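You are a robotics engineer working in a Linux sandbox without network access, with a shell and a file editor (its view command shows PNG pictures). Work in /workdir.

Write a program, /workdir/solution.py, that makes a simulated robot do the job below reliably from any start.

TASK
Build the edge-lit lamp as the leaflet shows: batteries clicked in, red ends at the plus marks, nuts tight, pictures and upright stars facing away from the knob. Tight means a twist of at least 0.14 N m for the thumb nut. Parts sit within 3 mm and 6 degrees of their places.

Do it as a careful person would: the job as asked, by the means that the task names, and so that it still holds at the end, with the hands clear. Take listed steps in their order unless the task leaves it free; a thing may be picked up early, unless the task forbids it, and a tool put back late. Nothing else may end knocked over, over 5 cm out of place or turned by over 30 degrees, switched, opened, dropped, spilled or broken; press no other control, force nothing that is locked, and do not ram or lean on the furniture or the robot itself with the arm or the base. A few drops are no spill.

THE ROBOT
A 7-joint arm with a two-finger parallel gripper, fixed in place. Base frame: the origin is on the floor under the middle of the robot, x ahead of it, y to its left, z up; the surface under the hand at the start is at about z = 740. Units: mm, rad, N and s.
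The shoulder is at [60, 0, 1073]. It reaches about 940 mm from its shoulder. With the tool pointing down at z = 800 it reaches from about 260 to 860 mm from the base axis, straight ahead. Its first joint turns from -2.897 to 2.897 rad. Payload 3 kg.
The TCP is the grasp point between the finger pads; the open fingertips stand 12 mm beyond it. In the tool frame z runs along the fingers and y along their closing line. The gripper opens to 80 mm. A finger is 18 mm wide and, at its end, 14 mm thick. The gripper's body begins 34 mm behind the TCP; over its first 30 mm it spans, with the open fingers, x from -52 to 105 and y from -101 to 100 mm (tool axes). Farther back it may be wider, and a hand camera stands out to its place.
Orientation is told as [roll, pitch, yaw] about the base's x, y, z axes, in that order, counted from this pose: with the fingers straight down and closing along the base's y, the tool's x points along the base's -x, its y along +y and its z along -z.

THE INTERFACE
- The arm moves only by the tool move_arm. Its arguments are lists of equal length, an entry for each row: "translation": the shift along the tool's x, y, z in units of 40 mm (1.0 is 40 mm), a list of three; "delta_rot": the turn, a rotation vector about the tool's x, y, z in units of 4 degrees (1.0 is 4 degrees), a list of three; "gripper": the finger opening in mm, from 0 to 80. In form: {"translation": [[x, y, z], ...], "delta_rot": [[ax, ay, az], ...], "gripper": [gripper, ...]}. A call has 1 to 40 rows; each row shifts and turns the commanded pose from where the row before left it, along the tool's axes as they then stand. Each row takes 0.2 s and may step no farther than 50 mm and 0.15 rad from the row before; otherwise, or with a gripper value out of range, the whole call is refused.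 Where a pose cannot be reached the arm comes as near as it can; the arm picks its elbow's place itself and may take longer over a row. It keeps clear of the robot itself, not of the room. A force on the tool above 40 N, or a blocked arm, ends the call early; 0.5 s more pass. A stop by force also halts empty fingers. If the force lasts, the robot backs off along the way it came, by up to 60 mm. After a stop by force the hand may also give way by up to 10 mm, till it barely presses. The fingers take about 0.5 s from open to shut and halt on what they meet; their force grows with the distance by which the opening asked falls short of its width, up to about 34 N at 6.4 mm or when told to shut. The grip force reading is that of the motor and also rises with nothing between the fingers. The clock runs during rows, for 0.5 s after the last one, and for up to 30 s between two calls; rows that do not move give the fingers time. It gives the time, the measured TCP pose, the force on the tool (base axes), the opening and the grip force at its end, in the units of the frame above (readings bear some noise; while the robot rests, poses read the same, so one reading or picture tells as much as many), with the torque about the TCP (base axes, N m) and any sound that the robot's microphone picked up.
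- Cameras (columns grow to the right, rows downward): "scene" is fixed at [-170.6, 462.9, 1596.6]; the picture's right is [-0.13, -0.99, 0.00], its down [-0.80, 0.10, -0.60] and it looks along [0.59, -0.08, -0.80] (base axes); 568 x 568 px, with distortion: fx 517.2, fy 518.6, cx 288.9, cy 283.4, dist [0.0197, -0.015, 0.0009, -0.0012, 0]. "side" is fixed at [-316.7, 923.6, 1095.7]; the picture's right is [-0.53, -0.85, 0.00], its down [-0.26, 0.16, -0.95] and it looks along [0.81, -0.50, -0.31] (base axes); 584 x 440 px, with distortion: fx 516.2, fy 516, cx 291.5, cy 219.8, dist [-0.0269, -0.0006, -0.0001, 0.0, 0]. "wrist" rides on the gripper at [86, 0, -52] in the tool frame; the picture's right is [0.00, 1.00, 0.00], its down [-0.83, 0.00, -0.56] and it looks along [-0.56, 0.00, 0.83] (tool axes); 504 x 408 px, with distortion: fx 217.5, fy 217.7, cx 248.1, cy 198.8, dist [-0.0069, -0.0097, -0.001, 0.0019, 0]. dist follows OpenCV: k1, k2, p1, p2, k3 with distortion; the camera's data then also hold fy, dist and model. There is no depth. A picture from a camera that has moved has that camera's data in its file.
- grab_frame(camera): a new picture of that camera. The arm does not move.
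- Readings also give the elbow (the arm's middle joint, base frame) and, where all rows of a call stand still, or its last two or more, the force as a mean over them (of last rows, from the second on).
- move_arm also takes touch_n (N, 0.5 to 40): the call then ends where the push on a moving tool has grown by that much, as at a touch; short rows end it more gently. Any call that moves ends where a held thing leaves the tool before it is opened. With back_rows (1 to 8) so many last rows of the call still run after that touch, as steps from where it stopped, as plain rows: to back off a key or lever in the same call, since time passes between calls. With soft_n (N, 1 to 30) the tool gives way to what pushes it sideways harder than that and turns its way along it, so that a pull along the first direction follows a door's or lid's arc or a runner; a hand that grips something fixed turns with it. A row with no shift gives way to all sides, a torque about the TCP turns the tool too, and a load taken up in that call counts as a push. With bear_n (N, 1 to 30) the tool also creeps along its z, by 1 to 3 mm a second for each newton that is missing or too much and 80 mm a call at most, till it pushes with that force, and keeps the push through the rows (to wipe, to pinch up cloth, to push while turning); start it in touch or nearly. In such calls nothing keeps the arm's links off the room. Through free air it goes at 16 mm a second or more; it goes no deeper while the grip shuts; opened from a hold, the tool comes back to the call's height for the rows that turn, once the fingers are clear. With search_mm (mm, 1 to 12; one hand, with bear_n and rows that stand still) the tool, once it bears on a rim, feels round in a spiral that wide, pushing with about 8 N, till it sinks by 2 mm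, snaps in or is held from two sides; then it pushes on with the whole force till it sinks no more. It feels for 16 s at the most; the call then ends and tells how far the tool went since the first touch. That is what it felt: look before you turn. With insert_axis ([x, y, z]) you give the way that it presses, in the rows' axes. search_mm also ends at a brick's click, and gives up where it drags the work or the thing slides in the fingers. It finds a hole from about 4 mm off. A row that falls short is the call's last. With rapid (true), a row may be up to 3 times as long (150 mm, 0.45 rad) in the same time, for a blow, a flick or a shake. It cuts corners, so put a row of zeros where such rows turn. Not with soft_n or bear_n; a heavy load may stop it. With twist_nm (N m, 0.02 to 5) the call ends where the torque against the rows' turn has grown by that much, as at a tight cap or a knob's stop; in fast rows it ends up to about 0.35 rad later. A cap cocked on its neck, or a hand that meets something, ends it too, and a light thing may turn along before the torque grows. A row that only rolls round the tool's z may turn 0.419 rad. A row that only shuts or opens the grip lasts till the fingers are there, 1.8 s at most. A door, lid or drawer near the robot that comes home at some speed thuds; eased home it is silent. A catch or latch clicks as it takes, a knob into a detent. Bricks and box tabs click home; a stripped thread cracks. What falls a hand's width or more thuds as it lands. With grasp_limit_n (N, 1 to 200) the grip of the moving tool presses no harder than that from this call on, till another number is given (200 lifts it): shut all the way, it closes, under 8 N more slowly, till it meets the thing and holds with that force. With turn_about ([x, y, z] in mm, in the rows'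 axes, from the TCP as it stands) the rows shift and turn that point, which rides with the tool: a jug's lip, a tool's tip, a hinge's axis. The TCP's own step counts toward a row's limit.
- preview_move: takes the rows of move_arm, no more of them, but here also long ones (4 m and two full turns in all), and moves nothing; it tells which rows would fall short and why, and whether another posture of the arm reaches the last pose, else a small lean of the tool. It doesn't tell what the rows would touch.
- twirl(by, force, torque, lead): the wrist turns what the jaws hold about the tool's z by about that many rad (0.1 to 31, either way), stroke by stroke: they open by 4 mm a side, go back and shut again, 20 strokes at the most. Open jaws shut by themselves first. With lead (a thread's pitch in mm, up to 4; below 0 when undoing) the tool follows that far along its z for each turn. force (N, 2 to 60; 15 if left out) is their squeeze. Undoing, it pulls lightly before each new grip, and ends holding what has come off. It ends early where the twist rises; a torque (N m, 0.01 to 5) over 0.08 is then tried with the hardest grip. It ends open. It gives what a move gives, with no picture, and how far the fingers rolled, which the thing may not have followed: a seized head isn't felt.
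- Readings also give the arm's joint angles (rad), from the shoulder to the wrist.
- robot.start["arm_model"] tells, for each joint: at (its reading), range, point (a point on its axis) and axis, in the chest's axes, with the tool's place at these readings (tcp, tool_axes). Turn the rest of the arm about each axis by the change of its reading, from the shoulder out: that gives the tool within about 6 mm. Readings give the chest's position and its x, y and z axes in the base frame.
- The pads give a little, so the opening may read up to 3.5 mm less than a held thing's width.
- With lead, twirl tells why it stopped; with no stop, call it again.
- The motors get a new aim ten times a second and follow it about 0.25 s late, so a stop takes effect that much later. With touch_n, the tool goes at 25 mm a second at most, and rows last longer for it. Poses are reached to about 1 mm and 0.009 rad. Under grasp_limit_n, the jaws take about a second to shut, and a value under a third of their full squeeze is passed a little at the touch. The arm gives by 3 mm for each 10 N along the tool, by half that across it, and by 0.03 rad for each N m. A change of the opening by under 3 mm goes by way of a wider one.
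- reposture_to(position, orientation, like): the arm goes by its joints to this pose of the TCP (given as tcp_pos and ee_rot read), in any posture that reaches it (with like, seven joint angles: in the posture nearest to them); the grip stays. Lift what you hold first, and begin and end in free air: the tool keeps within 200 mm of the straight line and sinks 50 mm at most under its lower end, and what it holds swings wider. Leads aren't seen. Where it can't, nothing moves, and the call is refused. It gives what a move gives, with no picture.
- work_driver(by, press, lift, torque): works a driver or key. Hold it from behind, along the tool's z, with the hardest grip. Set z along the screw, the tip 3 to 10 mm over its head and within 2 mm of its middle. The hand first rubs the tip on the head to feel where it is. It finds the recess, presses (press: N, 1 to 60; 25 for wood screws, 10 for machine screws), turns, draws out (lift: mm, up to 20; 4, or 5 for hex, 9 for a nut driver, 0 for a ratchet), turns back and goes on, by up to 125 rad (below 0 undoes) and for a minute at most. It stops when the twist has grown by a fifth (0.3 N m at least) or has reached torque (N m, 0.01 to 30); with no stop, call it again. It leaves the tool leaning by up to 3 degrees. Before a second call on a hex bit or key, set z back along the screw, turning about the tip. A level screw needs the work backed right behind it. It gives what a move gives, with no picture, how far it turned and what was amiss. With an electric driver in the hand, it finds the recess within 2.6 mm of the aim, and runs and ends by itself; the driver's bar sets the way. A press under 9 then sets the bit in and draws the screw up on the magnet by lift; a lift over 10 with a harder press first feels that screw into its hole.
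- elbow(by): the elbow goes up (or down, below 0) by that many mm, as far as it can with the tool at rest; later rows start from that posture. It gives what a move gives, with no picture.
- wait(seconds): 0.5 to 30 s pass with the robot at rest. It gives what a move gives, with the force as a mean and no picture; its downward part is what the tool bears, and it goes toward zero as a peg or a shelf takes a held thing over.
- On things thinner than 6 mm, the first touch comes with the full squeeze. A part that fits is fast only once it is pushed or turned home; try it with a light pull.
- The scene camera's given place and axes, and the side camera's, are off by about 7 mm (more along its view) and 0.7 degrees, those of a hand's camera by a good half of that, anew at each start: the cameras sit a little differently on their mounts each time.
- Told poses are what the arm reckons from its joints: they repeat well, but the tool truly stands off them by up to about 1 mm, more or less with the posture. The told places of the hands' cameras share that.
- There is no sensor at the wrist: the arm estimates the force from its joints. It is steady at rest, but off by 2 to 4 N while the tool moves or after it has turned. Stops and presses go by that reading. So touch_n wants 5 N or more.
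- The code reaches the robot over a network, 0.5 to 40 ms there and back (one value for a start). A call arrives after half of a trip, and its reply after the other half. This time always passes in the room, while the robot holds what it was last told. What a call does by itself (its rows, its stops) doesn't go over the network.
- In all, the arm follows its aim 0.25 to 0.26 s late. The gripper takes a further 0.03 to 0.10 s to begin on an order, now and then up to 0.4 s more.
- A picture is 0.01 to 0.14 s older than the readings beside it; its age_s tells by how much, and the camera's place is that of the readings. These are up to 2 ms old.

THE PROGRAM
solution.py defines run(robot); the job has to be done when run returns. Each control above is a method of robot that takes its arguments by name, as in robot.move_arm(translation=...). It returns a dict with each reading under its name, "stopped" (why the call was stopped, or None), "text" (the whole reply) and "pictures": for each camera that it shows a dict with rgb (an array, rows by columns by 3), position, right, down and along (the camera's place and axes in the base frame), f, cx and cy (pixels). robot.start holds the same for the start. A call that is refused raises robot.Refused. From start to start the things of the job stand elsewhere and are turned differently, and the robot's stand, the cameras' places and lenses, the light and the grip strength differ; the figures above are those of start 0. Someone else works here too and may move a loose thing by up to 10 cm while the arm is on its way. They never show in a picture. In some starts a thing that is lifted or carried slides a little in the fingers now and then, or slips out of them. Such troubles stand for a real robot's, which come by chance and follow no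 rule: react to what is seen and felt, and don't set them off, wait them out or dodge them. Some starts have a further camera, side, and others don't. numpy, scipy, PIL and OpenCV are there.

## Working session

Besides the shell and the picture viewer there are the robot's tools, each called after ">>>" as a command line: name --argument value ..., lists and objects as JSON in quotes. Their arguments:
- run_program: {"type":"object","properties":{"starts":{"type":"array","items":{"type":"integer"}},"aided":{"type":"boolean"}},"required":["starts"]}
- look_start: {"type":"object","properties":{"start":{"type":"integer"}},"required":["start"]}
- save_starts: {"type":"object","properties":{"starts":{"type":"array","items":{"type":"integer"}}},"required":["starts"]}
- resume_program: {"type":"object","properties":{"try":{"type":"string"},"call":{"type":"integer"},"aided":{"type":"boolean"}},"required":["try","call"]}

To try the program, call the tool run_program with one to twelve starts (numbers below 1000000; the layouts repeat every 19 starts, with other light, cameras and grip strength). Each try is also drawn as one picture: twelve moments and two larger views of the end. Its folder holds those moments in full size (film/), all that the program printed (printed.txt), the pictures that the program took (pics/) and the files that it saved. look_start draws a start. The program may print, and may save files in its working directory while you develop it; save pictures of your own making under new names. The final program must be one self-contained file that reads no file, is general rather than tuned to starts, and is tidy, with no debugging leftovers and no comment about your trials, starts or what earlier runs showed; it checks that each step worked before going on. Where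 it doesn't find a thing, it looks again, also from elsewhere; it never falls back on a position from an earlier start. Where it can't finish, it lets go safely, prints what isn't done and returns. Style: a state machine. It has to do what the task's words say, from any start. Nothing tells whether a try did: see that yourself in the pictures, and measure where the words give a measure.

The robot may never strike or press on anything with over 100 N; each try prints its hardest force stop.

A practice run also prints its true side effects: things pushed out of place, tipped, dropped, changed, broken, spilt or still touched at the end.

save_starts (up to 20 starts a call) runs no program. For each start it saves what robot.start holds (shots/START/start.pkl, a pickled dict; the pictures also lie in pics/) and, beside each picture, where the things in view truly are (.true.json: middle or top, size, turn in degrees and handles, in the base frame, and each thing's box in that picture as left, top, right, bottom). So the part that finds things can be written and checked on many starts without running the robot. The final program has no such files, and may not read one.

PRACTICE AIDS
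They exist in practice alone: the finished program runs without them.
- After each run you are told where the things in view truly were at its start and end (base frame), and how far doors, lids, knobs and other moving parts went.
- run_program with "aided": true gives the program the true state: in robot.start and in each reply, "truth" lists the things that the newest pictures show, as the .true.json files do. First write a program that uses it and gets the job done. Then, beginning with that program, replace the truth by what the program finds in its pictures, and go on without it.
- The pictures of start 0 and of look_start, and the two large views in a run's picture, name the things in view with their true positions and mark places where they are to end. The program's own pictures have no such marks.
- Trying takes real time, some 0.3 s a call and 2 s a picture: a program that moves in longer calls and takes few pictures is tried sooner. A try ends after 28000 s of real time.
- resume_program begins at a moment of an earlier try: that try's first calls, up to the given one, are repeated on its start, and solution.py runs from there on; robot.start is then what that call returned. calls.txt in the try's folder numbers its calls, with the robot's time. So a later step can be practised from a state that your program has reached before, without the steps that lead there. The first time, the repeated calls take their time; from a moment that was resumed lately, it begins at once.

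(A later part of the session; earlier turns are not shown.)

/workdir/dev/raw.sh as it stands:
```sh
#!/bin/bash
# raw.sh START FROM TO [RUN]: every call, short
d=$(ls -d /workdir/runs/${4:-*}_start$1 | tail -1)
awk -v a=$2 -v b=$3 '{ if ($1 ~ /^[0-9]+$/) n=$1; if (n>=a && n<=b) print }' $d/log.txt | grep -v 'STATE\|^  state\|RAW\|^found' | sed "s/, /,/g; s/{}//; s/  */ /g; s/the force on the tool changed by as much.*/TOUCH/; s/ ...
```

>>> run_program --starts '[45,49,52,53,54,55,56,57,58,60,69,70]'

```text
start 45: the program ran to its end; ended at 179 s after 134 calls; force stops 0; side effects: none; picture: runs/020_start45/film.png
truly, at the start (base frame, mm): lamp base middle [561.0, 531.0, 769.0], turned 141.0 degrees; green light bar middle [184.0, 641.0, 749.0], turned 139.0 degrees; pink light bar middle [568.0, 702.0, 749.0], turned 135.0 degrees; blue light bar middle [282.0, 552.0, 749.0], turned -75.0 degrees; short panel middle [606.0, 203.0, 763.0], turned -43.0 degrees; short panel middle [636.0, 235.0, 763.0], turned -43.0 degrees; long panel middle [666.0, 267.0, 763.0], turned -43.0 degrees; star panel middle [696.0, 299.0, 763.0], turned -43.0 degrees; green pane middle [726.0, 331.0, 786.0], turned -43.0 degrees; pink pane middle [756.0, 363.0, 805.0], turned -43.0 degrees; blue pane middle [786.0, 395.0, 822.0], turned -43.0 degrees; slotted deck middle [349.0, 705.0, 773.0], turned -53.0 degrees; battery middle [575.0, 156.0, 747.0], turned -76.0 degrees; battery middle [822.0, 293.0, 747.0], turned -153.0 degrees; battery middle [696.0, 428.0, 747.0], turned -118.0 degrees; thumb nut middle [364.0, 448.0, 747.0], turned -110.0 degrees
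truly, at the end (base frame, mm): lamp base middle [562.0, 531.0, 769.0], turned 141.0 degrees; green light bar middle [184.0, 641.0, 749.0], turned 139.0 degrees; pink light bar middle [568.0, 702.0, 749.0], turned 135.0 degrees; blue light bar middle [282.0, 552.0, 749.0], turned -75.0 degrees; short panel middle [606.0, 203.0, 763.0], turned -43.0 degrees; short panel middle [636.0, 235.0, 763.0], turned -43.0 degrees; long panel middle [666.0, 267.0, 763.0], turned -43.0 degrees; star panel middle [696.0, 299.0, 763.0], turned -43.0 degrees; green pane middle [726.0, 331.0, 786.0], turned -43.0 degrees; pink pane middle [756.0, 363.0, 805.0], turned -43.0 degrees; blue pane middle [786.0, 395.0, 822.0], turned -43.0 degrees; slotted deck middle [349.0, 705.0, 773.0], turned -53.0 degrees; battery middle [575.0, 156.0, 747.0], turned -76.0 degrees; battery middle [822.0, 293.0, 747.0], turned -153.0 degrees; battery middle [696.0, 428.0, 747.0], turned -118.0 degrees; thumb nut middle [162.0, 731.0, 747.0], turned -109.0 degrees
PLACE_BASE: the pink bar is in the way and can't be reached
PLACE_BASE: the pink bar is in the way and can't be reached
PLACE_BASE: the pink bar is in the way and can't be reached
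PLACE_BASE: the pink bar is in the way and can't be reached
PLACE_BASE: the pink bar is in the way and can't be reached
PLACE_BASE: the pink bar is in the way and can't be reached
PLACE_BASE: the pink bar is in the way and can't be reached
PLACE_BASE: the pink bar is in the way and can't be reached
PLACE_BASE: the pink bar is in the way and can't be reached
PLACE_BASE: the pink bar is in the way and can't be reached
PLACE_BASE: the pink bar is in the way and can't be reached
PLACE_BASE: the pink bar is in the way and can't be reached
PLACE_BASE: the pink bar is in the way and can't be reached
Not done: pink bar, blue bar, green bar, battery, battery, battery, long panel, left panel, right panel, star panel, deck, nut, nut, nut, nut, blue pane, pink pane, green pane

start 49: the program ran to its end; ended at 479 s after 263 calls; force stops 0; side effects: none; picture: runs/020_start49/film.png
truly, at the start (base frame, mm): lamp base middle [503.0, 480.0, 769.0], turned -48.0 degrees; green light bar middle [190.0, 586.0, 749.0], turned -49.0 degrees; pink light bar middle [244.0, 593.0, 749.0], turned -36.0 degrees; blue light bar middle [138.0, 552.0, 749.0], turned -58.0 degrees; short panel middle [539.0, 187.0, 763.0], turned -51.0 degrees; short panel middle [573.0, 215.0, 763.0], turned -51.0 degrees; long panel middle [607.0, 243.0, 763.0], turned -51.0 degrees; star panel middle [641.0, 271.0, 763.0], turned -51.0 degrees; green pane middle [675.0, 299.0, 786.0], turned -51.0 degrees; pink pane middle [709.0, 327.0, 805.0], turned -51.0 degrees; blue pane middle [743.0, 354.0, 822.0], turned -51.0 degrees; slotted deck middle [307.0, 716.0, 773.0], turned -42.0 degrees; battery middle [448.0, 208.0, 747.0], turned 26.0 degrees; battery middle [331.0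, 425.0, 747.0], turned -5.0 degrees; battery middle [612.0, 376.0, 747.0], turned 78.0 degrees; thumb nut middle [311.0, 525.0, 747.0], turned 171.0 degrees
truly, at the end (base frame, mm): lamp base middle [477.0, 502.0, 769.0], turned -36.0 degrees; green light bar middle [452.0, 468.0, 762.0], turned -36.0 degrees; pink light bar middle [470.0, 493.0, 760.0], turned 144.0 degrees; blue light bar middle [486.0, 515.0, 760.0], turned 144.0 degrees; short panel middle [539.0, 187.0, 763.0], turned -51.0 degrees; short panel middle [573.0, 215.0, 763.0], turned -51.0 degrees; long panel middle [607.0, 243.0, 763.0], turned -51.0 degrees; star panel middle [641.0, 271.0, 763.0], turned -51.0 degrees; green pane middle [675.0, 299.0, 786.0], turned -51.0 degrees; pink pane middle [709.0, 327.0, 805.0], turned -51.0 degrees; blue pane middle [743.0, 354.0, 822.0], turned -51.0 degrees; slotted deck middle [307.0, 716.0, 773.0], turned -42.0 degrees; battery middle [448.0, 208.0, 747.0], turned 26.0 degrees; battery middle [331.0, 425.0, 747.0], turned -5.0 degrees; battery middle [612.0, 376.0, 747.0], turned 78.0 degrees; thumb nut middle [311.0, 525.0, 747.0], turned 171.0 degrees
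PRESS: the green bar does not sit in its place
PRESS: the green bar does not sit in its place
PRESS: the green bar does not sit in its place
PRESS: the green bar does not sit in its place
PRESS: the green bar does not sit in its place
PRESS: the green bar does not sit in its place
PRESS: the green bar does not sit in its place
PRESS: the green bar does not sit in its place
PRESS: the green bar does not sit in its place
PRESS: the green bar does not sit in its place
PRESS: the green bar does not sit in its place
PRESS: the green bar does not sit in its place
PRESS: the green bar does not sit in its place
Not done: green bar, battery, battery, battery, long panel, left panel, right panel, star panel, deck, nut, nut, nut, nut, blue pane, pink pane, green pane

start 52: the program ran to its end; ended at 1595 s after 565 calls; force stops 0; side effects: none; picture: runs/020_start52/film.png
truly, at the start (base frame, mm): lamp base middle [556.0, 556.0, 769.0], turned -42.0 degrees; green light bar middle [228.0, 667.0, 749.0], turned -32.0 degrees; pink light bar middle [275.0, 715.0, 749.0], turned 135.0 degrees; blue light bar middle [133.0, 776.0, 749.0], turned -165.0 degrees; short panel middle [623.0, 283.0, 763.0], turned -39.0 degrees; short panel middle [651.0, 318.0, 763.0], turned -39.0 degrees; long panel middle [678.0, 352.0, 763.0], turned -39.0 degrees; star panel middle [706.0, 386.0, 763.0], turned -39.0 degrees; green pane middle [733.0, 421.0, 786.0], turned -39.0 degrees; pink pane middle [761.0, 455.0, 805.0], turned -39.0 degrees; blue pane middle [788.0, 489.0, 822.0], turned -39.0 degrees; slotted deck middle [371.0, 795.0, 773.0], turned -45.0 degrees; battery middle [695.0, 590.0, 747.0], turned -22.0 degrees; battery middle [528.0,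 344.0, 747.0], turned 65.0 degrees; battery middle [547.0, 265.0, 747.0], turned -84.0 degrees; thumb nut middle [328.0, 569.0, 747.0], turned -132.0 degrees
truly, at the end (base frame, mm): lamp base middle [444.0, 539.0, 769.0], turned 50.0 degrees; green light bar middle [475.0, 513.0, 760.0], turned 50.0 degrees; pink light bar middle [453.0, 532.0, 760.0], turned 50.0 degrees; blue light bar middle [432.0, 549.0, 760.0], turned -130.0 degrees; short panel middle [379.0, 461.0, 768.0], turned 140.0 degrees; short panel middle [509.0, 617.0, 768.0], turned 140.0 degrees; long panel middle [385.0, 588.0, 768.0], turned -130.0 degrees; star panel middle [503.0, 489.0, 768.0], turned 50.0 degrees; green pane middle [474.0, 512.0, 803.0], turned 50.0 degrees; pink pane middle [453.0, 532.0, 822.0], turned 50.0 degrees; blue pane middle [432.0, 550.0, 839.0], turned 50.0 degrees; slotted deck middle [444.0, 539.0, 798.0], turned 50.0 degrees; battery middle [407.0, 569.0, 762.0], turned 50.0 degrees; battery middle [370.0, 526.0, 762.0], turned 50.0 degrees; thumb nut middle [570.0, 568.0, 797.0], turned -107.0 degrees; thumb nut middle [438.0, 410.0, 797.0], turned 68.0 degrees
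The lamp is built.

start 53: the program ran to its end; ended at 1549 s after 552 calls; force stops 0; side effects: none; picture: runs/020_start53/film.png
truly, at the start (base frame, mm): lamp base middle [557.0, 616.0, 769.0], turned -36.0 degrees; green light bar middle [179.0, 672.0, 749.0], turned 154.0 degrees; pink light bar middle [247.0, 545.0, 749.0], turned -124.0 degrees; blue light bar middle [159.0, 600.0, 749.0], turned -29.0 degrees; short panel middle [535.0, 306.0, 763.0], turned -57.0 degrees; short panel middle [572.0, 329.0, 763.0], turned -57.0 degrees; long panel middle [609.0, 353.0, 763.0], turned -57.0 degrees; star panel middle [646.0, 377.0, 763.0], turned -57.0 degrees; green pane middle [683.0, 400.0, 786.0], turned -57.0 degrees; pink pane middle [720.0, 424.0, 805.0], turned -57.0 degrees; blue pane middle [757.0, 448.0, 822.0], turned -57.0 degrees; slotted deck middle [303.0, 833.0, 773.0], turned -57.0 degrees; battery middle [420.0, 532.0, 747.0], turned -77.0 degrees; battery middle [333.0, 413.0, 747.0], turned -14.0 degrees; battery middle [437.0, 294.0, 747.0], turned -91.0 degrees; thumb nut middle [315.0, 601.0, 747.0], turned -130.0 degrees
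truly, at the end (base frame, mm): lamp base middle [454.0, 535.0, 769.0], turned -37.0 degrees; green light bar middle [430.0, 503.0, 760.0], turned 143.0 degrees; pink light bar middle [446.0, 524.0, 760.0], turned 143.0 degrees; blue light bar middle [464.0, 548.0, 760.0], turned 143.0 degrees; short panel middle [373.0, 596.0, 768.0], turned 53.0 degrees; short panel middle [535.0, 473.0, 768.0], turned 53.0 degrees; long panel middle [501.0, 596.0, 768.0], turned -37.0 degrees; star panel middle [407.0, 473.0, 768.0], turned -37.0 degrees; green pane middle [429.0, 502.0, 803.0], turned -37.0 degrees; pink pane middle [447.0, 525.0, 822.0], turned -37.0 degrees; blue pane middle [463.0, 548.0, 839.0], turned -37.0 degrees; slotted deck middle [454.0, 535.0, 798.0], turned -37.0 degrees; battery middle [437.0, 608.0, 762.0], turned -37.0 degrees; battery middle [528.0, 539.0, 762.0], turned -37.0 degrees; battery middle [482.0, 573.0, 762.0], turned -37.0 degrees; thumb nut middle [489.0, 410.0, 797.0], turned -149.0 degrees
FIT: the star panel did not go in
The lamp is built.

start 54: the program ran to its end; ended at 1480 s after 496 calls; force stops 1, the hardest at 40 N; side effects: none; picture: runs/020_start54/film.png
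truly, at the start (base frame, mm): lamp base middle [474.0, 580.0, 769.0], turned -45.0 degrees; green light bar middle [129.0, 756.0, 749.0], turned 23.0 degrees; pink light bar middle [141.0, 626.0, 749.0], turned -46.0 degrees; blue light bar middle [295.0, 649.0, 749.0], turned -133.0 degrees; short panel middle [592.0, 265.0, 763.0], turned -30.0 degrees; short panel middle [614.0, 303.0, 763.0], turned -30.0 degrees; long panel middle [636.0, 341.0, 763.0], turned -30.0 degrees; star panel middle [658.0, 379.0, 763.0], turned -30.0 degrees; green pane middle [680.0, 417.0, 786.0], turned -30.0 degrees; pink pane middle [702.0, 455.0, 805.0], turned -30.0 degrees; blue pane middle [724.0, 493.0, 822.0], turned -30.0 degrees; slotted deck middle [315.0, 822.0, 773.0], turned -38.0 degrees; battery middle [477.0, 365.0, 747.0], turned 67.0 degrees; battery middle [308.0, 564.0, 747.0], turned -44.0 degrees; battery middle [571.0, 695.0, 747.0], turned 35.0 degrees; thumb nut middle [225.0, 693.0, 747.0], turned -53.0 degrees
truly, at the end (base frame, mm): lamp base middle [429.0, 574.0, 769.0], turned -34.0 degrees; green light bar middle [406.0, 541.0, 760.0], turned 146.0 degrees; pink light bar middle [423.0, 564.0, 760.0], turned 145.0 degrees; blue light bar middle [438.0, 587.0, 760.0], turned 146.0 degrees; short panel middle [345.0, 632.0, 768.0], turned 56.0 degrees; short panel middle [513.0, 516.0, 768.0], turned 56.0 degrees; long panel middle [472.0, 638.0, 768.0], turned -34.0 degrees; star panel middle [386.0, 510.0, 768.0], turned -34.0 degrees; green pane middle [406.0, 541.0, 803.0], turned -34.0 degrees; pink pane middle [421.0, 565.0, 822.0], turned -34.0 degrees; blue pane middle [438.0, 588.0, 839.0], turned -34.0 degrees; slotted deck middle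 [428.0, 574.0, 798.0], turned -34.0 degrees; battery middle [455.0, 614.0, 762.0], turned -34.0 degrees; battery middle [408.0, 646.0, 762.0], turned -34.0 degrees; battery middle [502.0, 582.0, 762.0], turned -34.0 degrees; thumb nut middle [300.0, 568.0, 797.0], turned -114.0 degrees
STRAIGHTEN: a move was stopped in row 4: the force on the tool passed its limit at 40 N (the readings are from after the stop); the commanded pose is now the measured one
The lamp is built.

start 55: the program ran to its end; ended at 1829 s after 714 calls; force stops 0; side effects: none; picture: runs/020_start55/film.png
truly, at the start (base frame, mm): lamp base middle [628.0, 491.0, 769.0], turned -147.0 degrees; green light bar middle [252.0, 562.0, 749.0], turned -59.0 degrees; pink light bar middle [309.0, 581.0, 749.0], turned -38.0 degrees; blue light bar middle [327.0, 478.0, 749.0], turned -136.0 degrees; short panel middle [703.0, 192.0, 763.0], turned -32.0 degrees; short panel middle [727.0, 229.0, 763.0], turned -32.0 degrees; long panel middle [750.0, 266.0, 763.0], turned -32.0 degrees; star panel middle [774.0, 303.0, 763.0], turned -32.0 degrees; green pane middle [798.0, 340.0, 786.0], turned -32.0 degrees; pink pane middle [821.0, 377.0, 805.0], turned -32.0 degrees; blue pane middle [845.0, 414.0, 822.0], turned -32.0 degrees; slotted deck middle [387.0, 688.0, 773.0], turned -41.0 degrees; battery middle [428.0, 442.0, 747.0], turned 89.0 degrees; battery middle [548.0, 351.0, 752.0], turned -49.0 degrees; battery middle [579.0, 214.0, 747.0], turned 112.0 degrees; thumb nut middle [372.0, 458.0, 747.0], turned 47.0 degrees
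truly, at the end (base frame, mm): lamp base middle [547.0, 488.0, 769.0], turned -43.0 degrees; green light bar middle [520.0, 459.0, 760.0], turned -43.0 degrees; pink light bar middle [539.0, 480.0, 760.0], turned 137.0 degrees; blue light bar middle [558.0, 500.0, 760.0], turned 137.0 degrees; short panel middle [472.0, 558.0, 768.0], turned 47.0 degrees; short panel middle [621.0, 419.0, 768.0], turned 47.0 degrees; long panel middle [599.0, 545.0, 768.0], turned -43.0 degrees; star panel middle [495.0, 432.0, 768.0], turned -43.0 degrees; green pane middle [520.0, 458.0, 803.0], turned -43.0 degrees; pink pane middle [538.0, 481.0, 822.0], turned -43.0 degrees; blue pane middle [557.0, 500.0, 839.0], turned -43.0 degrees; slotted deck middle [547.0, 489.0, 798.0], turned -43.0 degrees; battery middle [537.0, 563.0, 762.0], turned -43.0 degrees; battery middle [621.0, 485.0, 762.0], turned -43.0 degrees; battery middle [579.0, 524.0, 762.0], turned -43.0 degrees; thumb nut middle [418.0, 501.0, 797.0], turned -28.0 degrees
PICK: the battery is not where it was
PICK: the battery is not where it was
PICK: the blue bar is not where it was
FIT: the blue pane did not go in
FIT: the blue pane did not go in
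FIT: the blue pane did not go in
FIT: the blue pane did not go in
FIT: the blue pane did not go in
FIT: the blue pane did not go in
FIT: the blue pane did not go in
FIT: the blue pane did not go in
FIT: the blue pane did not go in
The lamp is built.

start 56: the program ran to its end; ended at 1627 s after 579 calls; force stops 0; side effects: none; picture: runs/020_start56/film.png
truly, at the start (base frame, mm): lamp base middle [575.0, 587.0, 769.0], turned -58.0 degrees; green light bar middle [209.0, 690.0, 749.0], turned -152.0 degrees; pink light bar middle [274.0, 621.0, 749.0], turned -178.0 degrees; blue light bar middle [453.0, 710.0, 749.0], turned 45.0 degrees; short panel middle [576.0, 252.0, 763.0], turned -46.0 degrees; short panel middle [608.0, 283.0, 763.0], turned -46.0 degrees; long panel middle [639.0, 313.0, 763.0], turned -46.0 degrees; star panel middle [671.0, 344.0, 763.0], turned -46.0 degrees; green pane middle [703.0, 375.0, 786.0], turned -46.0 degrees; pink pane middle [734.0, 406.0, 805.0], turned -46.0 degrees; blue pane middle [766.0, 436.0, 822.0], turned -46.0 degrees; slotted deck middle [340.0, 801.0, 773.0], turned -45.0 degrees; battery middle [429.0, 389.0, 747.0], turned -42.0 degrees; battery middle [415.0, 487.0, 747.0], turned 135.0 degrees; battery middle [253.0, 536.0, 747.0], turned 141.0 degrees; thumb nut middle [314.0, 542.0, 747.0], turned -37.0 degrees
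truly, at the end (base frame, mm): lamp base middle [431.0, 548.0, 769.0], turned -47.0 degrees; green light bar middle [402.0, 521.0, 760.0], turned -47.0 degrees; pink light bar middle [422.0, 540.0, 760.0], turned 132.0 degrees; blue light bar middle [443.0, 559.0, 760.0], turned -47.0 degrees; short panel middle [363.0, 623.0, 768.0], turned 43.0 degrees; short panel middle [500.0, 473.0, 768.0], turned 42.0 degrees; long panel middle [488.0, 600.0, 768.0], turned -47.0 degrees; star panel middle [375.0, 496.0, 768.0], turned -47.0 degrees; green pane middle [402.0, 521.0, 803.0], turned -48.0 degrees; pink pane middle [421.0, 539.0, 822.0], turned -48.0 degrees; blue pane middle [444.0, 558.0, 839.0], turned -48.0 degrees; slotted deck middle [432.0, 548.0, 798.0], turned -48.0 degrees; battery middle [505.0, 539.0, 762.0], turned -47.0 degrees; battery middle [428.0, 623.0, 762.0], turned -48.0 degrees; battery middle [466.0, 581.0, 762.0], turned -47.0 degrees; thumb nut middle [444.0, 419.0, 797.0], turned -115.0 degrees
PICK: the battery is not where it was
The lamp is built.

start 57: the program ran to its end; ended at 1832 s after 719 calls; force stops 1, the hardest at 40 N; side effects: none; picture: runs/020_start57/film.png
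truly, at the start (base frame, mm): lamp base middle [530.0, 468.0, 769.0], turned -43.0 degrees; green light bar middle [279.0, 586.0, 749.0], turned -151.0 degrees; pink light bar middle [114.0, 657.0, 749.0], turned 20.0 degrees; blue light bar middle [173.0, 541.0, 749.0], turned -42.0 degrees; short panel middle [574.0, 217.0, 763.0], turned -61.0 degrees; short panel middle [613.0, 238.0, 763.0], turned -61.0 degrees; long panel middle [652.0, 259.0, 763.0], turned -61.0 degrees; star panel middle [690.0, 280.0, 763.0], turned -61.0 degrees; green pane middle [729.0, 301.0, 786.0], turned -61.0 degrees; pink pane middle [767.0, 322.0, 805.0], turned -61.0 degrees; blue pane middle [806.0, 344.0, 822.0], turned -61.0 degrees; slotted deck middle [350.0, 715.0, 773.0], turned -34.0 degrees; battery middle [417.0, 397.0, 747.0], turned 148.0 degrees; battery middle [270.0, 373.0, 747.0], turned -49.0 degrees; battery middle [717.0, 484.0, 747.0], turned 140.0 degrees; thumb nut middle [357.0, 401.0, 747.0], turned 145.0 degrees
truly, at the end (base frame, mm): lamp base middle [522.0, 461.0, 769.0], turned -44.0 degrees; green light bar middle [494.0, 433.0, 760.0], turned -44.0 degrees; pink light bar middle [513.0, 453.0, 760.0], turned -44.0 degrees; blue light bar middle [533.0, 473.0, 760.0], turned 136.0 degrees; short panel middle [449.0, 533.0, 768.0], turned 46.0 degrees; short panel middle [595.0, 390.0, 768.0], turned -134.0 degrees; long panel middle [575.0, 516.0, 768.0], turned -44.0 degrees; star panel middle [468.0, 407.0, 768.0], turned -44.0 degrees; green pane middle [709.0, 291.0, 786.0], turned -60.0 degrees; pink pane middle [748.0, 313.0, 805.0], turned -60.0 degrees; blue pane middle [911.0, 379.0, 742.0], turned -47.0 degrees; slotted deck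 middle [522.0, 461.0, 798.0], turned -45.0 degrees; battery middle [514.0, 536.0, 762.0], turned -45.0 degrees; battery middle [555.0, 496.0, 762.0], turned -45.0 degrees; battery middle [596.0, 456.0, 762.0], turned -44.0 degrees; thumb nut middle [394.0, 478.0, 797.0], turned 73.0 degrees
FIT: the pink bar slipped out of the fingers
PARK: the pink bar slipped out of the fingers
FIT: the pink bar did not go in
PICK: the pink bar is not where it was
PICK: the battery slipped out of the fingers
FIT: the blue pane did not go in
FIT: the blue pane did not go in
FIT: the blue pane did not go in
PICK: the blue pane was not gripped
PICK: the blue pane was not gripped
PICK: the blue pane was not gripped
PICK: the blue pane was not gripped
PICK: the blue pane was not gripped
PICK: the blue pane was not gripped
PICK: the blue pane was not gripped
PICK: the blue pane was not gripped
PICK: the blue pane was not gripped
PICK: the blue pane was not gripped
Not done: blue pane, pink pane, green pane

start 58: the program ran to its end; ended at 599 s after 339 calls; force stops 0; side effects: none; picture: runs/020_start58/film.png
truly, at the start (base frame, mm): lamp base middle [606.0, 522.0, 769.0], turned -58.0 degrees; green light bar middle [273.0, 570.0, 749.0], turned -47.0 degrees; pink light bar middle [313.0, 579.0, 749.0], turned 138.0 degrees; blue light bar middle [232.0, 549.0, 749.0], turned -55.0 degrees; short panel middle [679.0, 143.0, 763.0], turned -33.0 degrees; short panel middle [703.0, 179.0, 763.0], turned -33.0 degrees; long panel middle [727.0, 216.0, 763.0], turned -33.0 degrees; star panel middle [751.0, 253.0, 763.0], turned -33.0 degrees; green pane middle [776.0, 290.0, 786.0], turned -33.0 degrees; pink pane middle [800.0, 326.0, 805.0],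 turned -33.0 degrees; blue pane middle [824.0, 363.0, 822.0], turned -33.0 degrees; slotted deck middle [383.0, 706.0, 773.0], turned -45.0 degrees; battery middle [479.0, 447.0, 747.0], turned -33.0 degrees; battery middle [581.0, 238.0, 747.0], turned 68.0 degrees; battery middle [515.0, 385.0, 747.0], turned 100.0 degrees; thumb nut middle [395.0, 498.0, 747.0], turned -98.0 degrees
truly, at the end (base frame, mm): lamp base middle [540.0, 510.0, 769.0], turned -43.0 degrees; green light bar middle [511.0, 479.0, 762.0], turned -43.0 degrees; pink light bar middle [532.0, 501.0, 760.0], turned -44.0 degrees; blue light bar middle [550.0, 521.0, 760.0], turned 137.0 degrees; short panel middle [679.0, 143.0, 763.0], turned -33.0 degrees; short panel middle [703.0, 179.0, 763.0], turned -33.0 degrees; long panel middle [727.0, 216.0, 763.0], turned -33.0 degrees; star panel middle [751.0, 253.0, 763.0], turned -33.0 degrees; green pane middle [776.0, 290.0, 786.0], turned -33.0 degrees; pink pane middle [800.0, 326.0, 805.0], turned -33.0 degrees; blue pane middle [824.0, 363.0, 822.0], turned -33.0 degrees; slotted deck middle [383.0, 706.0, 773.0], turned -45.0 degrees; battery middle [221.0, 656.0, 747.0], turned 0.0 degrees; battery middle [581.0, 238.0, 747.0], turned 68.0 degrees; battery middle [135.0, 653.0, 747.0], turned 0.0 degrees; thumb nut middle [674.0, 352.0, 747.0], turned -140.0 degrees
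PICK: the nut slipped out of the fingers
PRESS: the green bar does not sit in its place
PRESS: the green bar does not sit in its place
PRESS: the green bar does not sit in its place
PRESS: the green bar does not sit in its place
PRESS: the green bar does not sit in its place
PRESS: the green bar does not sit in its place
PRESS: the green bar does not sit in its place
PRESS: the green bar does not sit in its place
PRESS: the green bar does not sit in its place
PRESS: the green bar does not sit in its place
PRESS: the green bar does not sit in its place
PRESS: the green bar does not sit in its place
PRESS: the green bar does not sit in its place
Not done: green bar, battery, battery, battery, long panel, left panel, right panel, star panel, deck, nut, nut, nut, nut, blue pane, pink pane, green pane

start 60: the program ran to its end; ended at 1685 s after 657 calls; force stops 0; side effects: none; picture: runs/020_start60/film.png
truly, at the start (base frame, mm): lamp base middle [495.0, 646.0, 769.0], turned 47.0 degrees; green light bar middle [264.0, 688.0, 749.0], turned 136.0 degrees; pink light bar middle [111.0, 689.0, 749.0], turned 150.0 degrees; blue light bar middle [196.0, 549.0, 749.0], turned -50.0 degrees; short panel middle [565.0, 260.0, 763.0], turned -40.0 degrees; short panel middle [593.0, 294.0, 763.0], turned -40.0 degrees; long panel middle [621.0, 327.0, 763.0], turned -40.0 degrees; star panel middle [650.0, 361.0, 763.0], turned -40.0 degrees; green pane middle [678.0, 395.0, 786.0], turned -40.0 degrees; pink pane middle [706.0, 428.0, 805.0], turned -40.0 degrees; blue pane middle [735.0, 462.0, 822.0], turned -40.0 degrees; slotted deck middle [294.0, 829.0, 773.0], turned -49.0 degrees; battery middle [199.0, 677.0, 747.0], turned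 -27.0 degrees; battery middle [584.0, 490.0, 747.0], turned 145.0 degrees; battery middle [598.0, 546.0, 747.0], turned -175.0 degrees; thumb nut middle [251.0, 634.0, 747.0], turned 52.0 degrees
truly, at the end (base frame, mm): lamp base middle [435.0, 562.0, 769.0], turned -22.0 degrees; green light bar middle [420.0, 525.0, 760.0], turned -22.0 degrees; pink light bar middle [431.0, 551.0, 760.0], turned -22.0 degrees; blue light bar middle [441.0, 576.0, 760.0], turned 158.0 degrees; short panel middle [341.0, 600.0, 768.0], turned 68.0 degrees; short panel middle [530.0, 523.0, 768.0], turned 68.0 degrees; long panel middle [464.0, 633.0, 768.0], turned 158.0 degrees; star panel middle [406.0, 491.0, 768.0], turned -22.0 degrees; green pane middle [419.0, 524.0, 803.0], turned -22.0 degrees; pink pane middle [431.0, 551.0, 822.0], turned -22.0 degrees; blue pane middle [441.0, 579.0, 839.0], turned -22.0 degrees; slotted deck middle [435.0, 561.0, 798.0], turned -22.0 degrees; battery middle [400.0, 628.0, 762.0], turned -22.0 degrees; battery middle [453.0, 607.0, 762.0], turned -22.0 degrees; battery middle [506.0, 585.0, 762.0], turned -22.0 degrees; thumb nut middle [501.0, 451.0, 797.0], turned 13.0 degrees
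SURVEY: the base was not seen from above
PICK: the battery is not where it was
The lamp is built.

start 69: the program ran to its end; ended at 225 s after 197 calls; force stops 0; side effects: none; picture: runs/020_start69/film.png
truly, at the start (base frame, mm): lamp base middle [541.0, 509.0, 769.0], turned 29.0 degrees; green light bar middle [341.0, 472.0, 749.0], turned 126.0 degrees; pink light bar middle [164.0, 735.0, 749.0], turned 53.0 degrees; blue light bar middle [242.0, 578.0, 749.0], turned -140.0 degrees; short panel middle [608.0, 229.0, 763.0], turned -59.0 degrees; short panel middle [645.0, 252.0, 763.0], turned -59.0 degrees; long panel middle [683.0, 275.0, 763.0], turned -59.0 degrees; star panel middle [720.0, 298.0, 763.0], turned -59.0 degrees; green pane middle [758.0, 321.0, 786.0], turned -59.0 degrees; pink pane middle [796.0, 344.0, 805.0], turned -59.0 degrees; blue pane middle [833.0, 367.0, 822.0], turned -59.0 degrees; slotted deck middle [375.0, 699.0, 773.0], turned -46.0 degrees; battery middle [606.0, 111.0, 747.0], turned 101.0 degrees; battery middle [273.0, 409.0, 747.0], turned -128.0 degrees; battery middle [354.0, 308.0, 747.0], turned 152.0 degrees; thumb nut middle [233.0, 447.0, 747.0], turned -56.0 degrees
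truly, at the end (base frame, mm): lamp base middle [541.0, 509.0, 769.0], turned 29.0 degrees; green light bar middle [341.0, 472.0, 749.0], turned 126.0 degrees; pink light bar middle [164.0, 735.0, 749.0], turned 53.0 degrees; blue light bar middle [242.0, 578.0, 749.0], turned -140.0 degrees; short panel middle [608.0, 229.0, 763.0], turned -59.0 degrees; short panel middle [645.0, 252.0, 763.0], turned -59.0 degrees; long panel middle [683.0, 275.0, 763.0], turned -59.0 degrees; star panel middle [720.0, 298.0, 763.0], turned -59.0 degrees; green pane middle [758.0, 321.0, 786.0], turned -59.0 degrees; pink pane middle [796.0, 344.0, 805.0], turned -59.0 degrees; blue pane middle [833.0, 367.0, 822.0], turned -59.0 degrees; slotted deck middle [375.0, 699.0, 773.0], turned -46.0 degrees; battery middle [606.0, 111.0, 747.0], turned 101.0 degrees; battery middle [273.0, 409.0, 747.0], turned -128.0 degrees; battery middle [354.0, 308.0, 747.0], turned 152.0 degrees; thumb nut middle [233.0, 447.0, 747.0], turned -56.0 degrees
SURVEY: the base was not seen from above
SURVEY: the base was not seen from above
SURVEY: the base was not seen from above
SURVEY: the base was not seen from above
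SURVEY: the base was not seen from above
SURVEY: the base was not seen from above
SURVEY: the base was not seen from above
SURVEY: the base was not seen from above
SURVEY: the base was not seen from above
SURVEY: the base was not seen from above
SURVEY: the base was not seen from above
SURVEY: the base was not seen from above
SURVEY: the base was not seen from above
Not done: pink bar, blue bar, green bar, battery, battery, battery, long panel, left panel, right panel, star panel, deck, nut, nut, nut, nut, blue pane, pink pane, green pane

start 70: the program ran to its end; ended at 1666 s after 623 calls; force stops 1, the hardest at 40 N; side effects: none; picture: runs/020_start70/film.png
truly, at the start (base frame, mm): lamp base middle [559.0, 559.0, 769.0], turned 124.0 degrees; green light bar middle [208.0, 640.0, 749.0], turned -38.0 degrees; pink light bar middle [290.0, 652.0, 749.0], turned -40.0 degrees; blue light bar middle [214.0, 545.0, 749.0], turned -27.0 degrees; short panel middle [649.0, 284.0, 763.0], turned -45.0 degrees; short panel middle [679.0, 316.0, 763.0], turned -45.0 degrees; long panel middle [710.0, 347.0, 763.0], turned -45.0 degrees; star panel middle [741.0, 378.0, 763.0], turned -45.0 degrees; green pane middle [772.0, 410.0, 786.0], turned -45.0 degrees; pink pane middle [803.0, 441.0, 805.0], turned -45.0 degrees; blue pane middle [834.0, 472.0, 822.0], turned -45.0 degrees; slotted deck middle [352.0, 759.0, 773.0], turned -47.0 degrees; battery middle [371.0, 385.0, 747.0], turned 138.0 degrees; battery middle [341.0, 549.0, 747.0], turned 53.0 degrees; battery middle [549.0, 266.0, 747.0], turned 13.0 degrees; thumb nut middle [327.0, 477.0, 747.0], turned -14.0 degrees
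truly, at the end (base frame, mm): lamp base middle [532.0, 506.0, 769.0], turned 131.0 degrees; green light bar middle [562.0, 533.0, 760.0], turned 131.0 degrees; pink light bar middle [541.0, 514.0, 760.0], turned -49.0 degrees; blue light bar middle [520.0, 495.0, 760.0], turned -49.0 degrees; short panel middle [598.0, 429.0, 768.0], turned -139.0 degrees; short panel middle [465.0, 583.0, 768.0], turned -139.0 degrees; long panel middle [474.0, 456.0, 768.0], turned -49.0 degrees; star panel middle [590.0, 557.0, 768.0], turned 131.0 degrees; green pane middle [712.0, 351.0, 786.0], turned -41.0 degrees; pink pane middle [742.0, 385.0, 805.0], turned -41.0 degrees; blue pane middle [523.0, 502.0, 852.0], turned 129.0 degrees; slotted deck middle [533.0, 507.0, 798.0], turned 131.0 degrees; battery middle [533.0, 431.0, 762.0], turned 131.0 degrees; battery middle [496.0, 474.0, 762.0], turned 131.0 degrees; battery middle [459.0, 518.0, 762.0], turned 131.0 degrees; thumb nut middle [658.0, 479.0, 797.0], turned 103.0 degrees
PICK: the nut is not where it was
FIT: the nut slipped out of the fingers
PICK: the nut is not where it was
PICK: the nut is not where it was
PICK: the nut is not where it was
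FIT: the blue pane did not go in
FIT: the blue pane did not go in
FIT: the blue pane did not go in
PICK: the blue pane is not where it was
PICK: the blue pane is not where it was
PICK: the blue pane is not where it was
PICK: the blue pane is not where it was
PICK: the blue pane is not where it was
PICK: the blue pane is not where it was
PICK: the blue pane is not where it was
PICK: the blue pane is not where it was
PICK: the blue pane is not where it was
PICK: the blue pane is not where it was
Not done: blue pane, pink pane, green pane
```

```bash
cd /workdir
grep -n "STEP 2\|STEP 1" runs/020_start49/log.txt | head; dev/raw.sh 49 95 150 | tail -62 | cut -c1-135
```

```text
83:STEP 1 blue bar  cost 0.1 grip [ 0.  0. 22.] [ 0.  0. -1.] -1.0 skew [0. 0. 0.]
117:STEP 2 green bar  cost 0.1 grip [ 0.  0. 22.] [ 0.  0. -1.] -1.0 skew [0. 0. 0.]
 104 picture
 seen base [-0.3 0. 0.2 -0.4 -0.2 -0.2] 0.87
 105 m 5 [483.7,510.5,798.9] [0.002,0.002,0.934] F[-5.2,0.2,-2.7] g0.0/20.9 
 106 m 12 {10} [483.8,510.7,781.2] [0.0,0.0,0.934] F[1.1,-1.6,1.5] g0.0/21.3 
 107 m 4 [483.4,510.3,808.5] [0.002,0.002,0.934] F[1.7,1.0,-0.1] g0.0/21.2 
 PROUD blue bar 0.30185987740856035
 108 m 1 [483.2,510.2,813.2] [0.002,0.004,0.934] F[3.5,-0.1,-1.2] g0.0/21.2 
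 109 repo 0 [455.1,475.1,830.1] [-0.002,0.002,-2.211] F[5.4,2.0,2.9] g0.0/21.5 
 110 m 2 [455.1,475.2,830.0] [-0.002,0.002,-2.211] F[4.9,2.5,2.5] g0.0/21.1 
 111 picture
 seen base [ 0.5 0.2 -0.1 0. -0.2 -0.1] 0.91
 112 m 5 [454.7,475.1,799.6] [-0.002,0.0,-2.211] F[2.7,1.0,2.6] g0.0/20.9 
 113 m 12 {10} [454.9,475.3,785.3] [-0.002,0.0,-2.211] F[-0.4,0.3,0.4] g0.0/21.3 @ 12:TOUCH
 114 m 5 {28} [454.9,475.3,785.2] [0.0,0.0,-2.211] F[-4.0,-4.8,15.9] g0.0/21.4 
 115 m 4 [454.8,474.6,807.2] [-0.002,0.002,-2.211] F[0.0,-0.7,0.0] g0.0/21.1 
 PROUD green bar 4.30185987740856
SETBACK the green bar does not sit in its place
 116 m 2 GRIP [454.8,474.6,807.2] [-0.002,0.002,-2.211] F[-0.9,-0.1,-0.1] g12.0/0.1 
 117 m 3 [455.1,474.6,837.3] [-0.002,0.002,-2.211] F[2.1,-1.2,1.3] g12.0/0.1 
 118 repo 0 [505.0,536.3,939.8] [0.002,0.302,0.875] F[0.6,-1.6,-5.2] g12.0/0.0 
 119 m 2 [504.7,536.2,939.6] [0.002,0.302,0.876] F[0.3,-1.4,-4.5] g12.0/0.0 
 120 picture
 seen base [-0.2 -0.2 0.1 -0.1 -0.3 0.4] 0.94
 121 repo 0 [454.6,474.7,830.0] [0.003,-0.001,-2.214] F[1.5,-0.2,0.5] g12.0/0.2 
 122 m 2 [454.6,474.8,830.0] [0.003,-0.002,-2.215] F[2.0,-0.7,0.9] g12.0/0.1 
 123 picture
 seen base [ 0.1 -0.2 0.1 0.1 -0.2 -0.5] 0.89
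 124 m 5 [454.3,474.9,799.0] [0.003,-0.002,-2.215] F[2.5,-1.0,-0.7] g0.0/22.9 
 125 m 12 {10} [454.7,474.9,785.3] [0.003,-0.002,-2.215] F[-0.6,-1.5,1.8] g0.0/22.8 @ 12:TOUCH
 126 m 5 {28} [454.7,474.9,785.2] [0.002,-0.002,-2.213] F[-5.8,-3.8,17.8] g0.0/22.5 
 127 m 4 [455.3,474.4,806.7] [0.004,-0.001,-2.215] F[-0.3,2.4,-0.9] g0.0/22.7 
 PROUD green bar 4.30185987740856
SETBACK the green bar does not sit in its place
 128 m 2 GRIP [455.2,474.5,806.5] [0.004,-0.001,-2.215] F[-0.8,2.3,0.1] g12.0/0.0 
 129 m 3 [454.1,474.6,837.2] [0.004,-0.001,-2.215] F[-0.4,-0.7,1.3] g12.0/0.0 
 130 repo 0 [504.3,535.2,939.3] [0.0,0.302,0.88] F[0.5,0.8,-5.1] g12.0/0.1 
 131 m 2 [504.3,535.2,939.4] [0.0,0.3,0.88] F[-0.8,0.1,-5.6] g12.0/0.1 
 132 picture
 seen base [-0. 0.2 -0.1 -0. -0.3 0.3] 0.94
 133 repo 0 [455.1,475.1,830.0] [0.002,-0.002,-2.208] F[-0.4,0.2,0.4] g12.0/0.1 
 134 m 2 [455.1,475.2,829.9] [0.002,-0.002,-2.21] F[-0.8,1.0,0.9] g12.0/0.0 
 135 picture
 seen base [ 0. 0.1 -0. -0.1 -0.5 -0.2] 0.91
 136 m 5 [454.8,474.9,798.4] [0.002,-0.002,-2.21] F[-1.5,0.6,0.7] g0.0/23.0 
 137 m 12 {10} [455.2,475.3,785.3] [0.002,-0.002,-2.21] F[1.3,0.6,1.1] g0.0/22.8 @ 12:TOUCH
 138 m 5 {28} [455.2,475.4,785.2] [0.0,-0.002,-2.21] F[-5.0,-7.5,17.4] g0.0/22.6 
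 139 m 4 [455.1,474.7,806.5] [0.002,-0.002,-2.21] F[-1.4,-0.7,-0.9] g0.0/22.9 
 PROUD green bar 4.30185987740856
SETBACK the green bar does not sit in its place
 140 m 2 GRIP [455.0,474.8,806.8] [0.002,-0.002,-2.21] F[-1.3,-0.2,0.1] g12.0/0.1 
 141 m 3 [454.2,475.0,837.3] [0.002,-0.002,-2.21] F[0.8,-0.6,-1.2] g12.0/0.0 
 142 repo 0 [504.8,535.5,939.0] [0.003,0.3,0.88] F[-2.3,-2.4,-4.6] g12.0/0.1 
 143 m 2 [504.9,535.5,939.1] [0.003,0.3,0.881] F[-1.3,-1.9,-4.0] g12.0/0.0 
 144 picture
 seen base [ 0. -0.1 0.1 0. -0.2 0.5] 0.94
 145 repo 0 [454.7,474.7,829.6] [0.002,0.002,-2.21] F[-0.3,-0.4,0.6] g12.0/0.0 
 146 m 2 [454.6,474.8,829.6] [0.002,0.002,-2.21] F[0.5,-0.8,0.1] g12.0/0.0 
 147 picture
 seen base [-0.1 0.3 -0.1 -0.1 -0.4 -0.6] 0.91
 148 m 5 [454.5,475.3,799.3] [0.002,0.002,-2.21] F[-0.6,0.0,-1.3] g0.0/22.3 
 149 m 12 {10} [454.4,475.7,785.2] [0.002,0.002,-2.21] F[-0.5,-1.7,3.8] g0.0/22.8 @ 12:TOUCH
 150 m 5 {28} [454.6,475.6,785.1] [0.0,0.002,-2.21] F[-4.2,-4.1,15.4] g0.0/22.9 
```

```bash
cd /workdir; dev/raw.sh 49 42 101 | grep -v "repo\|picture" | cut -c1-125 | tail -52; echo; for s in 49 52 53 54 55 56 57 58 60 70; do echo -n "$s: "; grep -h "SEATED.* bar\|PROUD.* bar\|STRAIGHT .* bar" runs/020_start$s/log.txt | head -9 | sed 's/\[.*\]//; s/ bar//; s/SEATED/S/; s/\(\.[0-9][0-9]\)[0-9]*/\1/' | tr '\n' ' '; echo; done
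```

```text
 54 m 2 GRIP [467.0,489.8,770.6] [-0.002,0.01,-0.637] F[-2.5,1.1,-0.6] g25.2/0.1 
 55 m 3 [466.7,489.3,800.8] [0.0,0.01,-0.637] F[-0.5,-0.5,-0.6] g25.2/0.0 
 56 m 1 [466.3,489.4,814.0] [-0.002,0.01,-0.637] F[-2.6,0.5,-0.9] g25.2/0.0 
 58 m 2 [502.0,532.9,939.0] [-0.004,0.298,0.88] F[1.4,5.1,5.0] g25.2/0.1 
 seen base [ 0.2 -0.3 -0.1 0.1 -0.2 -0.7] 0.99
 SEATED pink bar [-0.1 0.2 1.1 -8.5 10. -2.4] 1.0
STEP 1 blue bar cost 0.1 grip [ 0. 0. 22.] [ 0. 0. -1.] -1.0 skew [0. 0. 0.]
 61 m 2 [139.1,552.3,807.0] [-0.002,0.002,2.112] F[2.5,4.9,7.7] g25.2/0.1 
 seen blue bar [ 0.9 0.7 -0.4 -0.3 -0.3 -1.6] 0.99
 63 m 5 [137.4,552.8,783.5] [-0.002,0.002,2.121] F[3.1,4.1,8.3] g28.2/0.0 
 64 m 7 {8.0} [137.4,552.4,762.2] [-0.004,0.002,2.121] F[0.6,-0.7,-1.0] g28.2/0.0 
 65 m 2 GRIP [137.4,552.3,762.2] [-0.003,0.002,2.112] F[-0.9,0.0,-1.4] g13.2/29.1 
 66 m 5 [137.8,552.6,796.7] [-0.003,0.002,2.112] F[-0.5,0.1,-1.6] g13.2/29.6 
 67 m 1 [137.5,552.3,824.5] [-0.002,0.003,2.112] F[0.7,-0.9,-1.7] g13.2/29.2 
 69 m 5 [485.8,515.3,787.5] [-0.199,0.0,-0.635] F[-4.3,-4.1,-10.4] g13.2/28.8 
 seen base [-0.1 0.1 -0. -0.2 -0.8 -0.7] 0.91
 held [-0.5 -0. 0.7 -0.1 -8.1 2.8] 0.97
 71 m 40 [486.6,514.3,777.3] [-0.203,0.043,-0.632] F[-4.3,-4.1,-8.4] g13.2/29.2 
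 72 m 18 [486.0,515.2,775.0] [-0.201,0.008,-0.641] F[-4.7,-3.0,-8.5] g13.2/28.8 
 entered [-0.2 0.1 1. 0.9 -0.3 1.2]
 73 m 2 {8.0} [486.1,515.2,774.1] [-0.201,0.005,-0.64] F[-1.4,-2.9,2.9] g13.2/29.0 
 short -1.0
 74 m 2 [486.1,515.1,774.4] [-0.201,0.009,-0.639] F[-0.1,-1.7,0.5] g13.2/29.1 
 75 m 2 GRIP [486.5,515.3,775.6] [-0.202,0.009,-0.639] F[2.7,-0.6,1.1] g25.0/0.0 
 76 m 4 [488.0,518.2,805.1] [-0.201,0.009,-0.639] F[2.0,-1.9,-1.3] g25.2/0.0 
 77 m 1 [487.8,517.9,817.8] [-0.202,0.009,-0.639] F[-0.3,-1.1,-1.2] g25.2/0.1 
 79 m 2 [502.2,532.3,939.1] [0.0,0.298,0.881] F[3.1,2.5,1.9] g25.2/0.0 
 seen base [ 0.3 -0.6 -0.1 0. -0.4 0.9] 0.99
 SEATED blue bar [-0. 0.2 -3.9 -4. 4.9 -0.1] 0.99
STEP 2 green bar cost 0.1 grip [ 0. 0. 22.] [ 0. 0. -1.] -1.0 skew [0. 0. 0.]
 82 m 2 [190.6,585.2,807.4] [-0.004,-0.002,2.281] F[2.1,3.5,7.5] g25.2/0.1 
 seen green bar [ 1.6 0.7 -0.7 -1.8 -1. -2.8] 0.99
 84 m 5 [189.3,586.2,783.8] [-0.002,-0.002,2.281] F[3.4,2.0,7.5] g28.2/0.1 
 85 m 7 {8.0} [189.3,586.0,761.9] [-0.004,-0.002,2.281] F[0.7,-0.3,0.6] g28.2/0.0 
 86 m 2 GRIP [189.3,586.0,761.8] [-0.004,-0.002,2.273] F[1.0,-0.1,1.9] g13.2/29.1 
 87 m 5 [189.1,586.6,797.5] [-0.004,-0.002,2.273] F[-1.9,-0.8,-0.8] g13.2/28.9 
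 88 m 2 [188.4,585.9,842.0] [-0.002,-0.002,2.273] F[2.0,0.6,-1.9] g13.2/29.1 
 90 m 7 [447.9,463.2,787.3] [-0.201,-0.003,2.499] F[1.0,-1.1,1.4] g13.2/29.0 
 seen base [-0.3 0. 0.1 -0.2 0.3 -0.4] 0.87
 held [-0.3 0. 0.2 0.8 -0.1 -0.6] 0.95
 92 m 40 [447.2,464.7,775.7] [-0.201,0.033,2.51] F[2.1,0.4,-0.5] g13.2/29.6 
 93 m 18 [448.0,463.3,774.8] [-0.201,0.002,2.494] F[1.7,-0.3,0.6] g13.2/29.1 
 entered [-0.3 -0.3 0.5 1.8 3.3 6. ]
 94 m 2 {8.0} [448.0,463.4,773.5] [-0.201,0.0,2.497] F[-1.1,-0.9,3.4] g13.2/29.5 
 short -0.8
 95 m 2 [448.0,463.3,773.6] [-0.201,0.0,2.497] F[1.1,0.3,0.3] g13.2/28.7 
 96 m 2 GRIP [449.3,465.0,775.7] [-0.206,0.0,2.498] F[1.5,4.0,3.8] g17.0/2.1 
 97 m 4 [446.0,460.9,803.5] [-0.201,0.0,2.498] F[-0.9,-0.2,-1.1] g16.2/0.0 
 98 m 1 [445.9,460.5,816.8] [-0.201,0.0,2.498] F[-1.3,1.3,-1.1] g16.2/0.0 
 100 m 2 [501.5,532.4,939.0] [0.0,0.298,0.879] F[-2.5,1.0,-2.2] g16.2/0.0 
 seen base [-0. 4.4 0. 0. -0.4 -0. ] 0.93
 SEATED green bar [ -0.1 0.2 4.8 -295.1 1.4 -0.2] 0.49

49:  S pink  1.0  S blue  0.99  S green  0.49  PROUD blue 0.30  PROUD green 4.30  PROUD green 4.30  PROUD green 4.30  PROUD green 4.20  PROUD green 4.10 
52:  S pink  1.0  S blue  0.99  S green  0.98 
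53:  S pink  1.0  S blue  0.74  STRAIGHT blue 4.00  S blue  0.97  S green  1.0 
54:  S pink  0.87  S blue  0.93  S green  0.61  PROUD green 0.29 
55:  S pink  0.9  S blue  0.95  S green  0.99 
56:  S pink  1.0  S blue  0.99  S green  1.0 
57:  S pink  1.0  S blue  0.92  S green  0.99  PROUD blue 0.00 
58:  S pink  0.87  S blue  0.9  S green  0.32  PROUD green 4.00  PROUD green 4.00  PROUD green 4.00  PROUD green 4.10  PROUD green 3.90  PROUD green 4.10 
60:  S pink  0.92  S blue  0.96  S green  0.67  STRAIGHT green -1.29  S green  0.97  PROUD green 0.20 
70:  S pink  0.97  S blue  0.93  S green  0.99 
```

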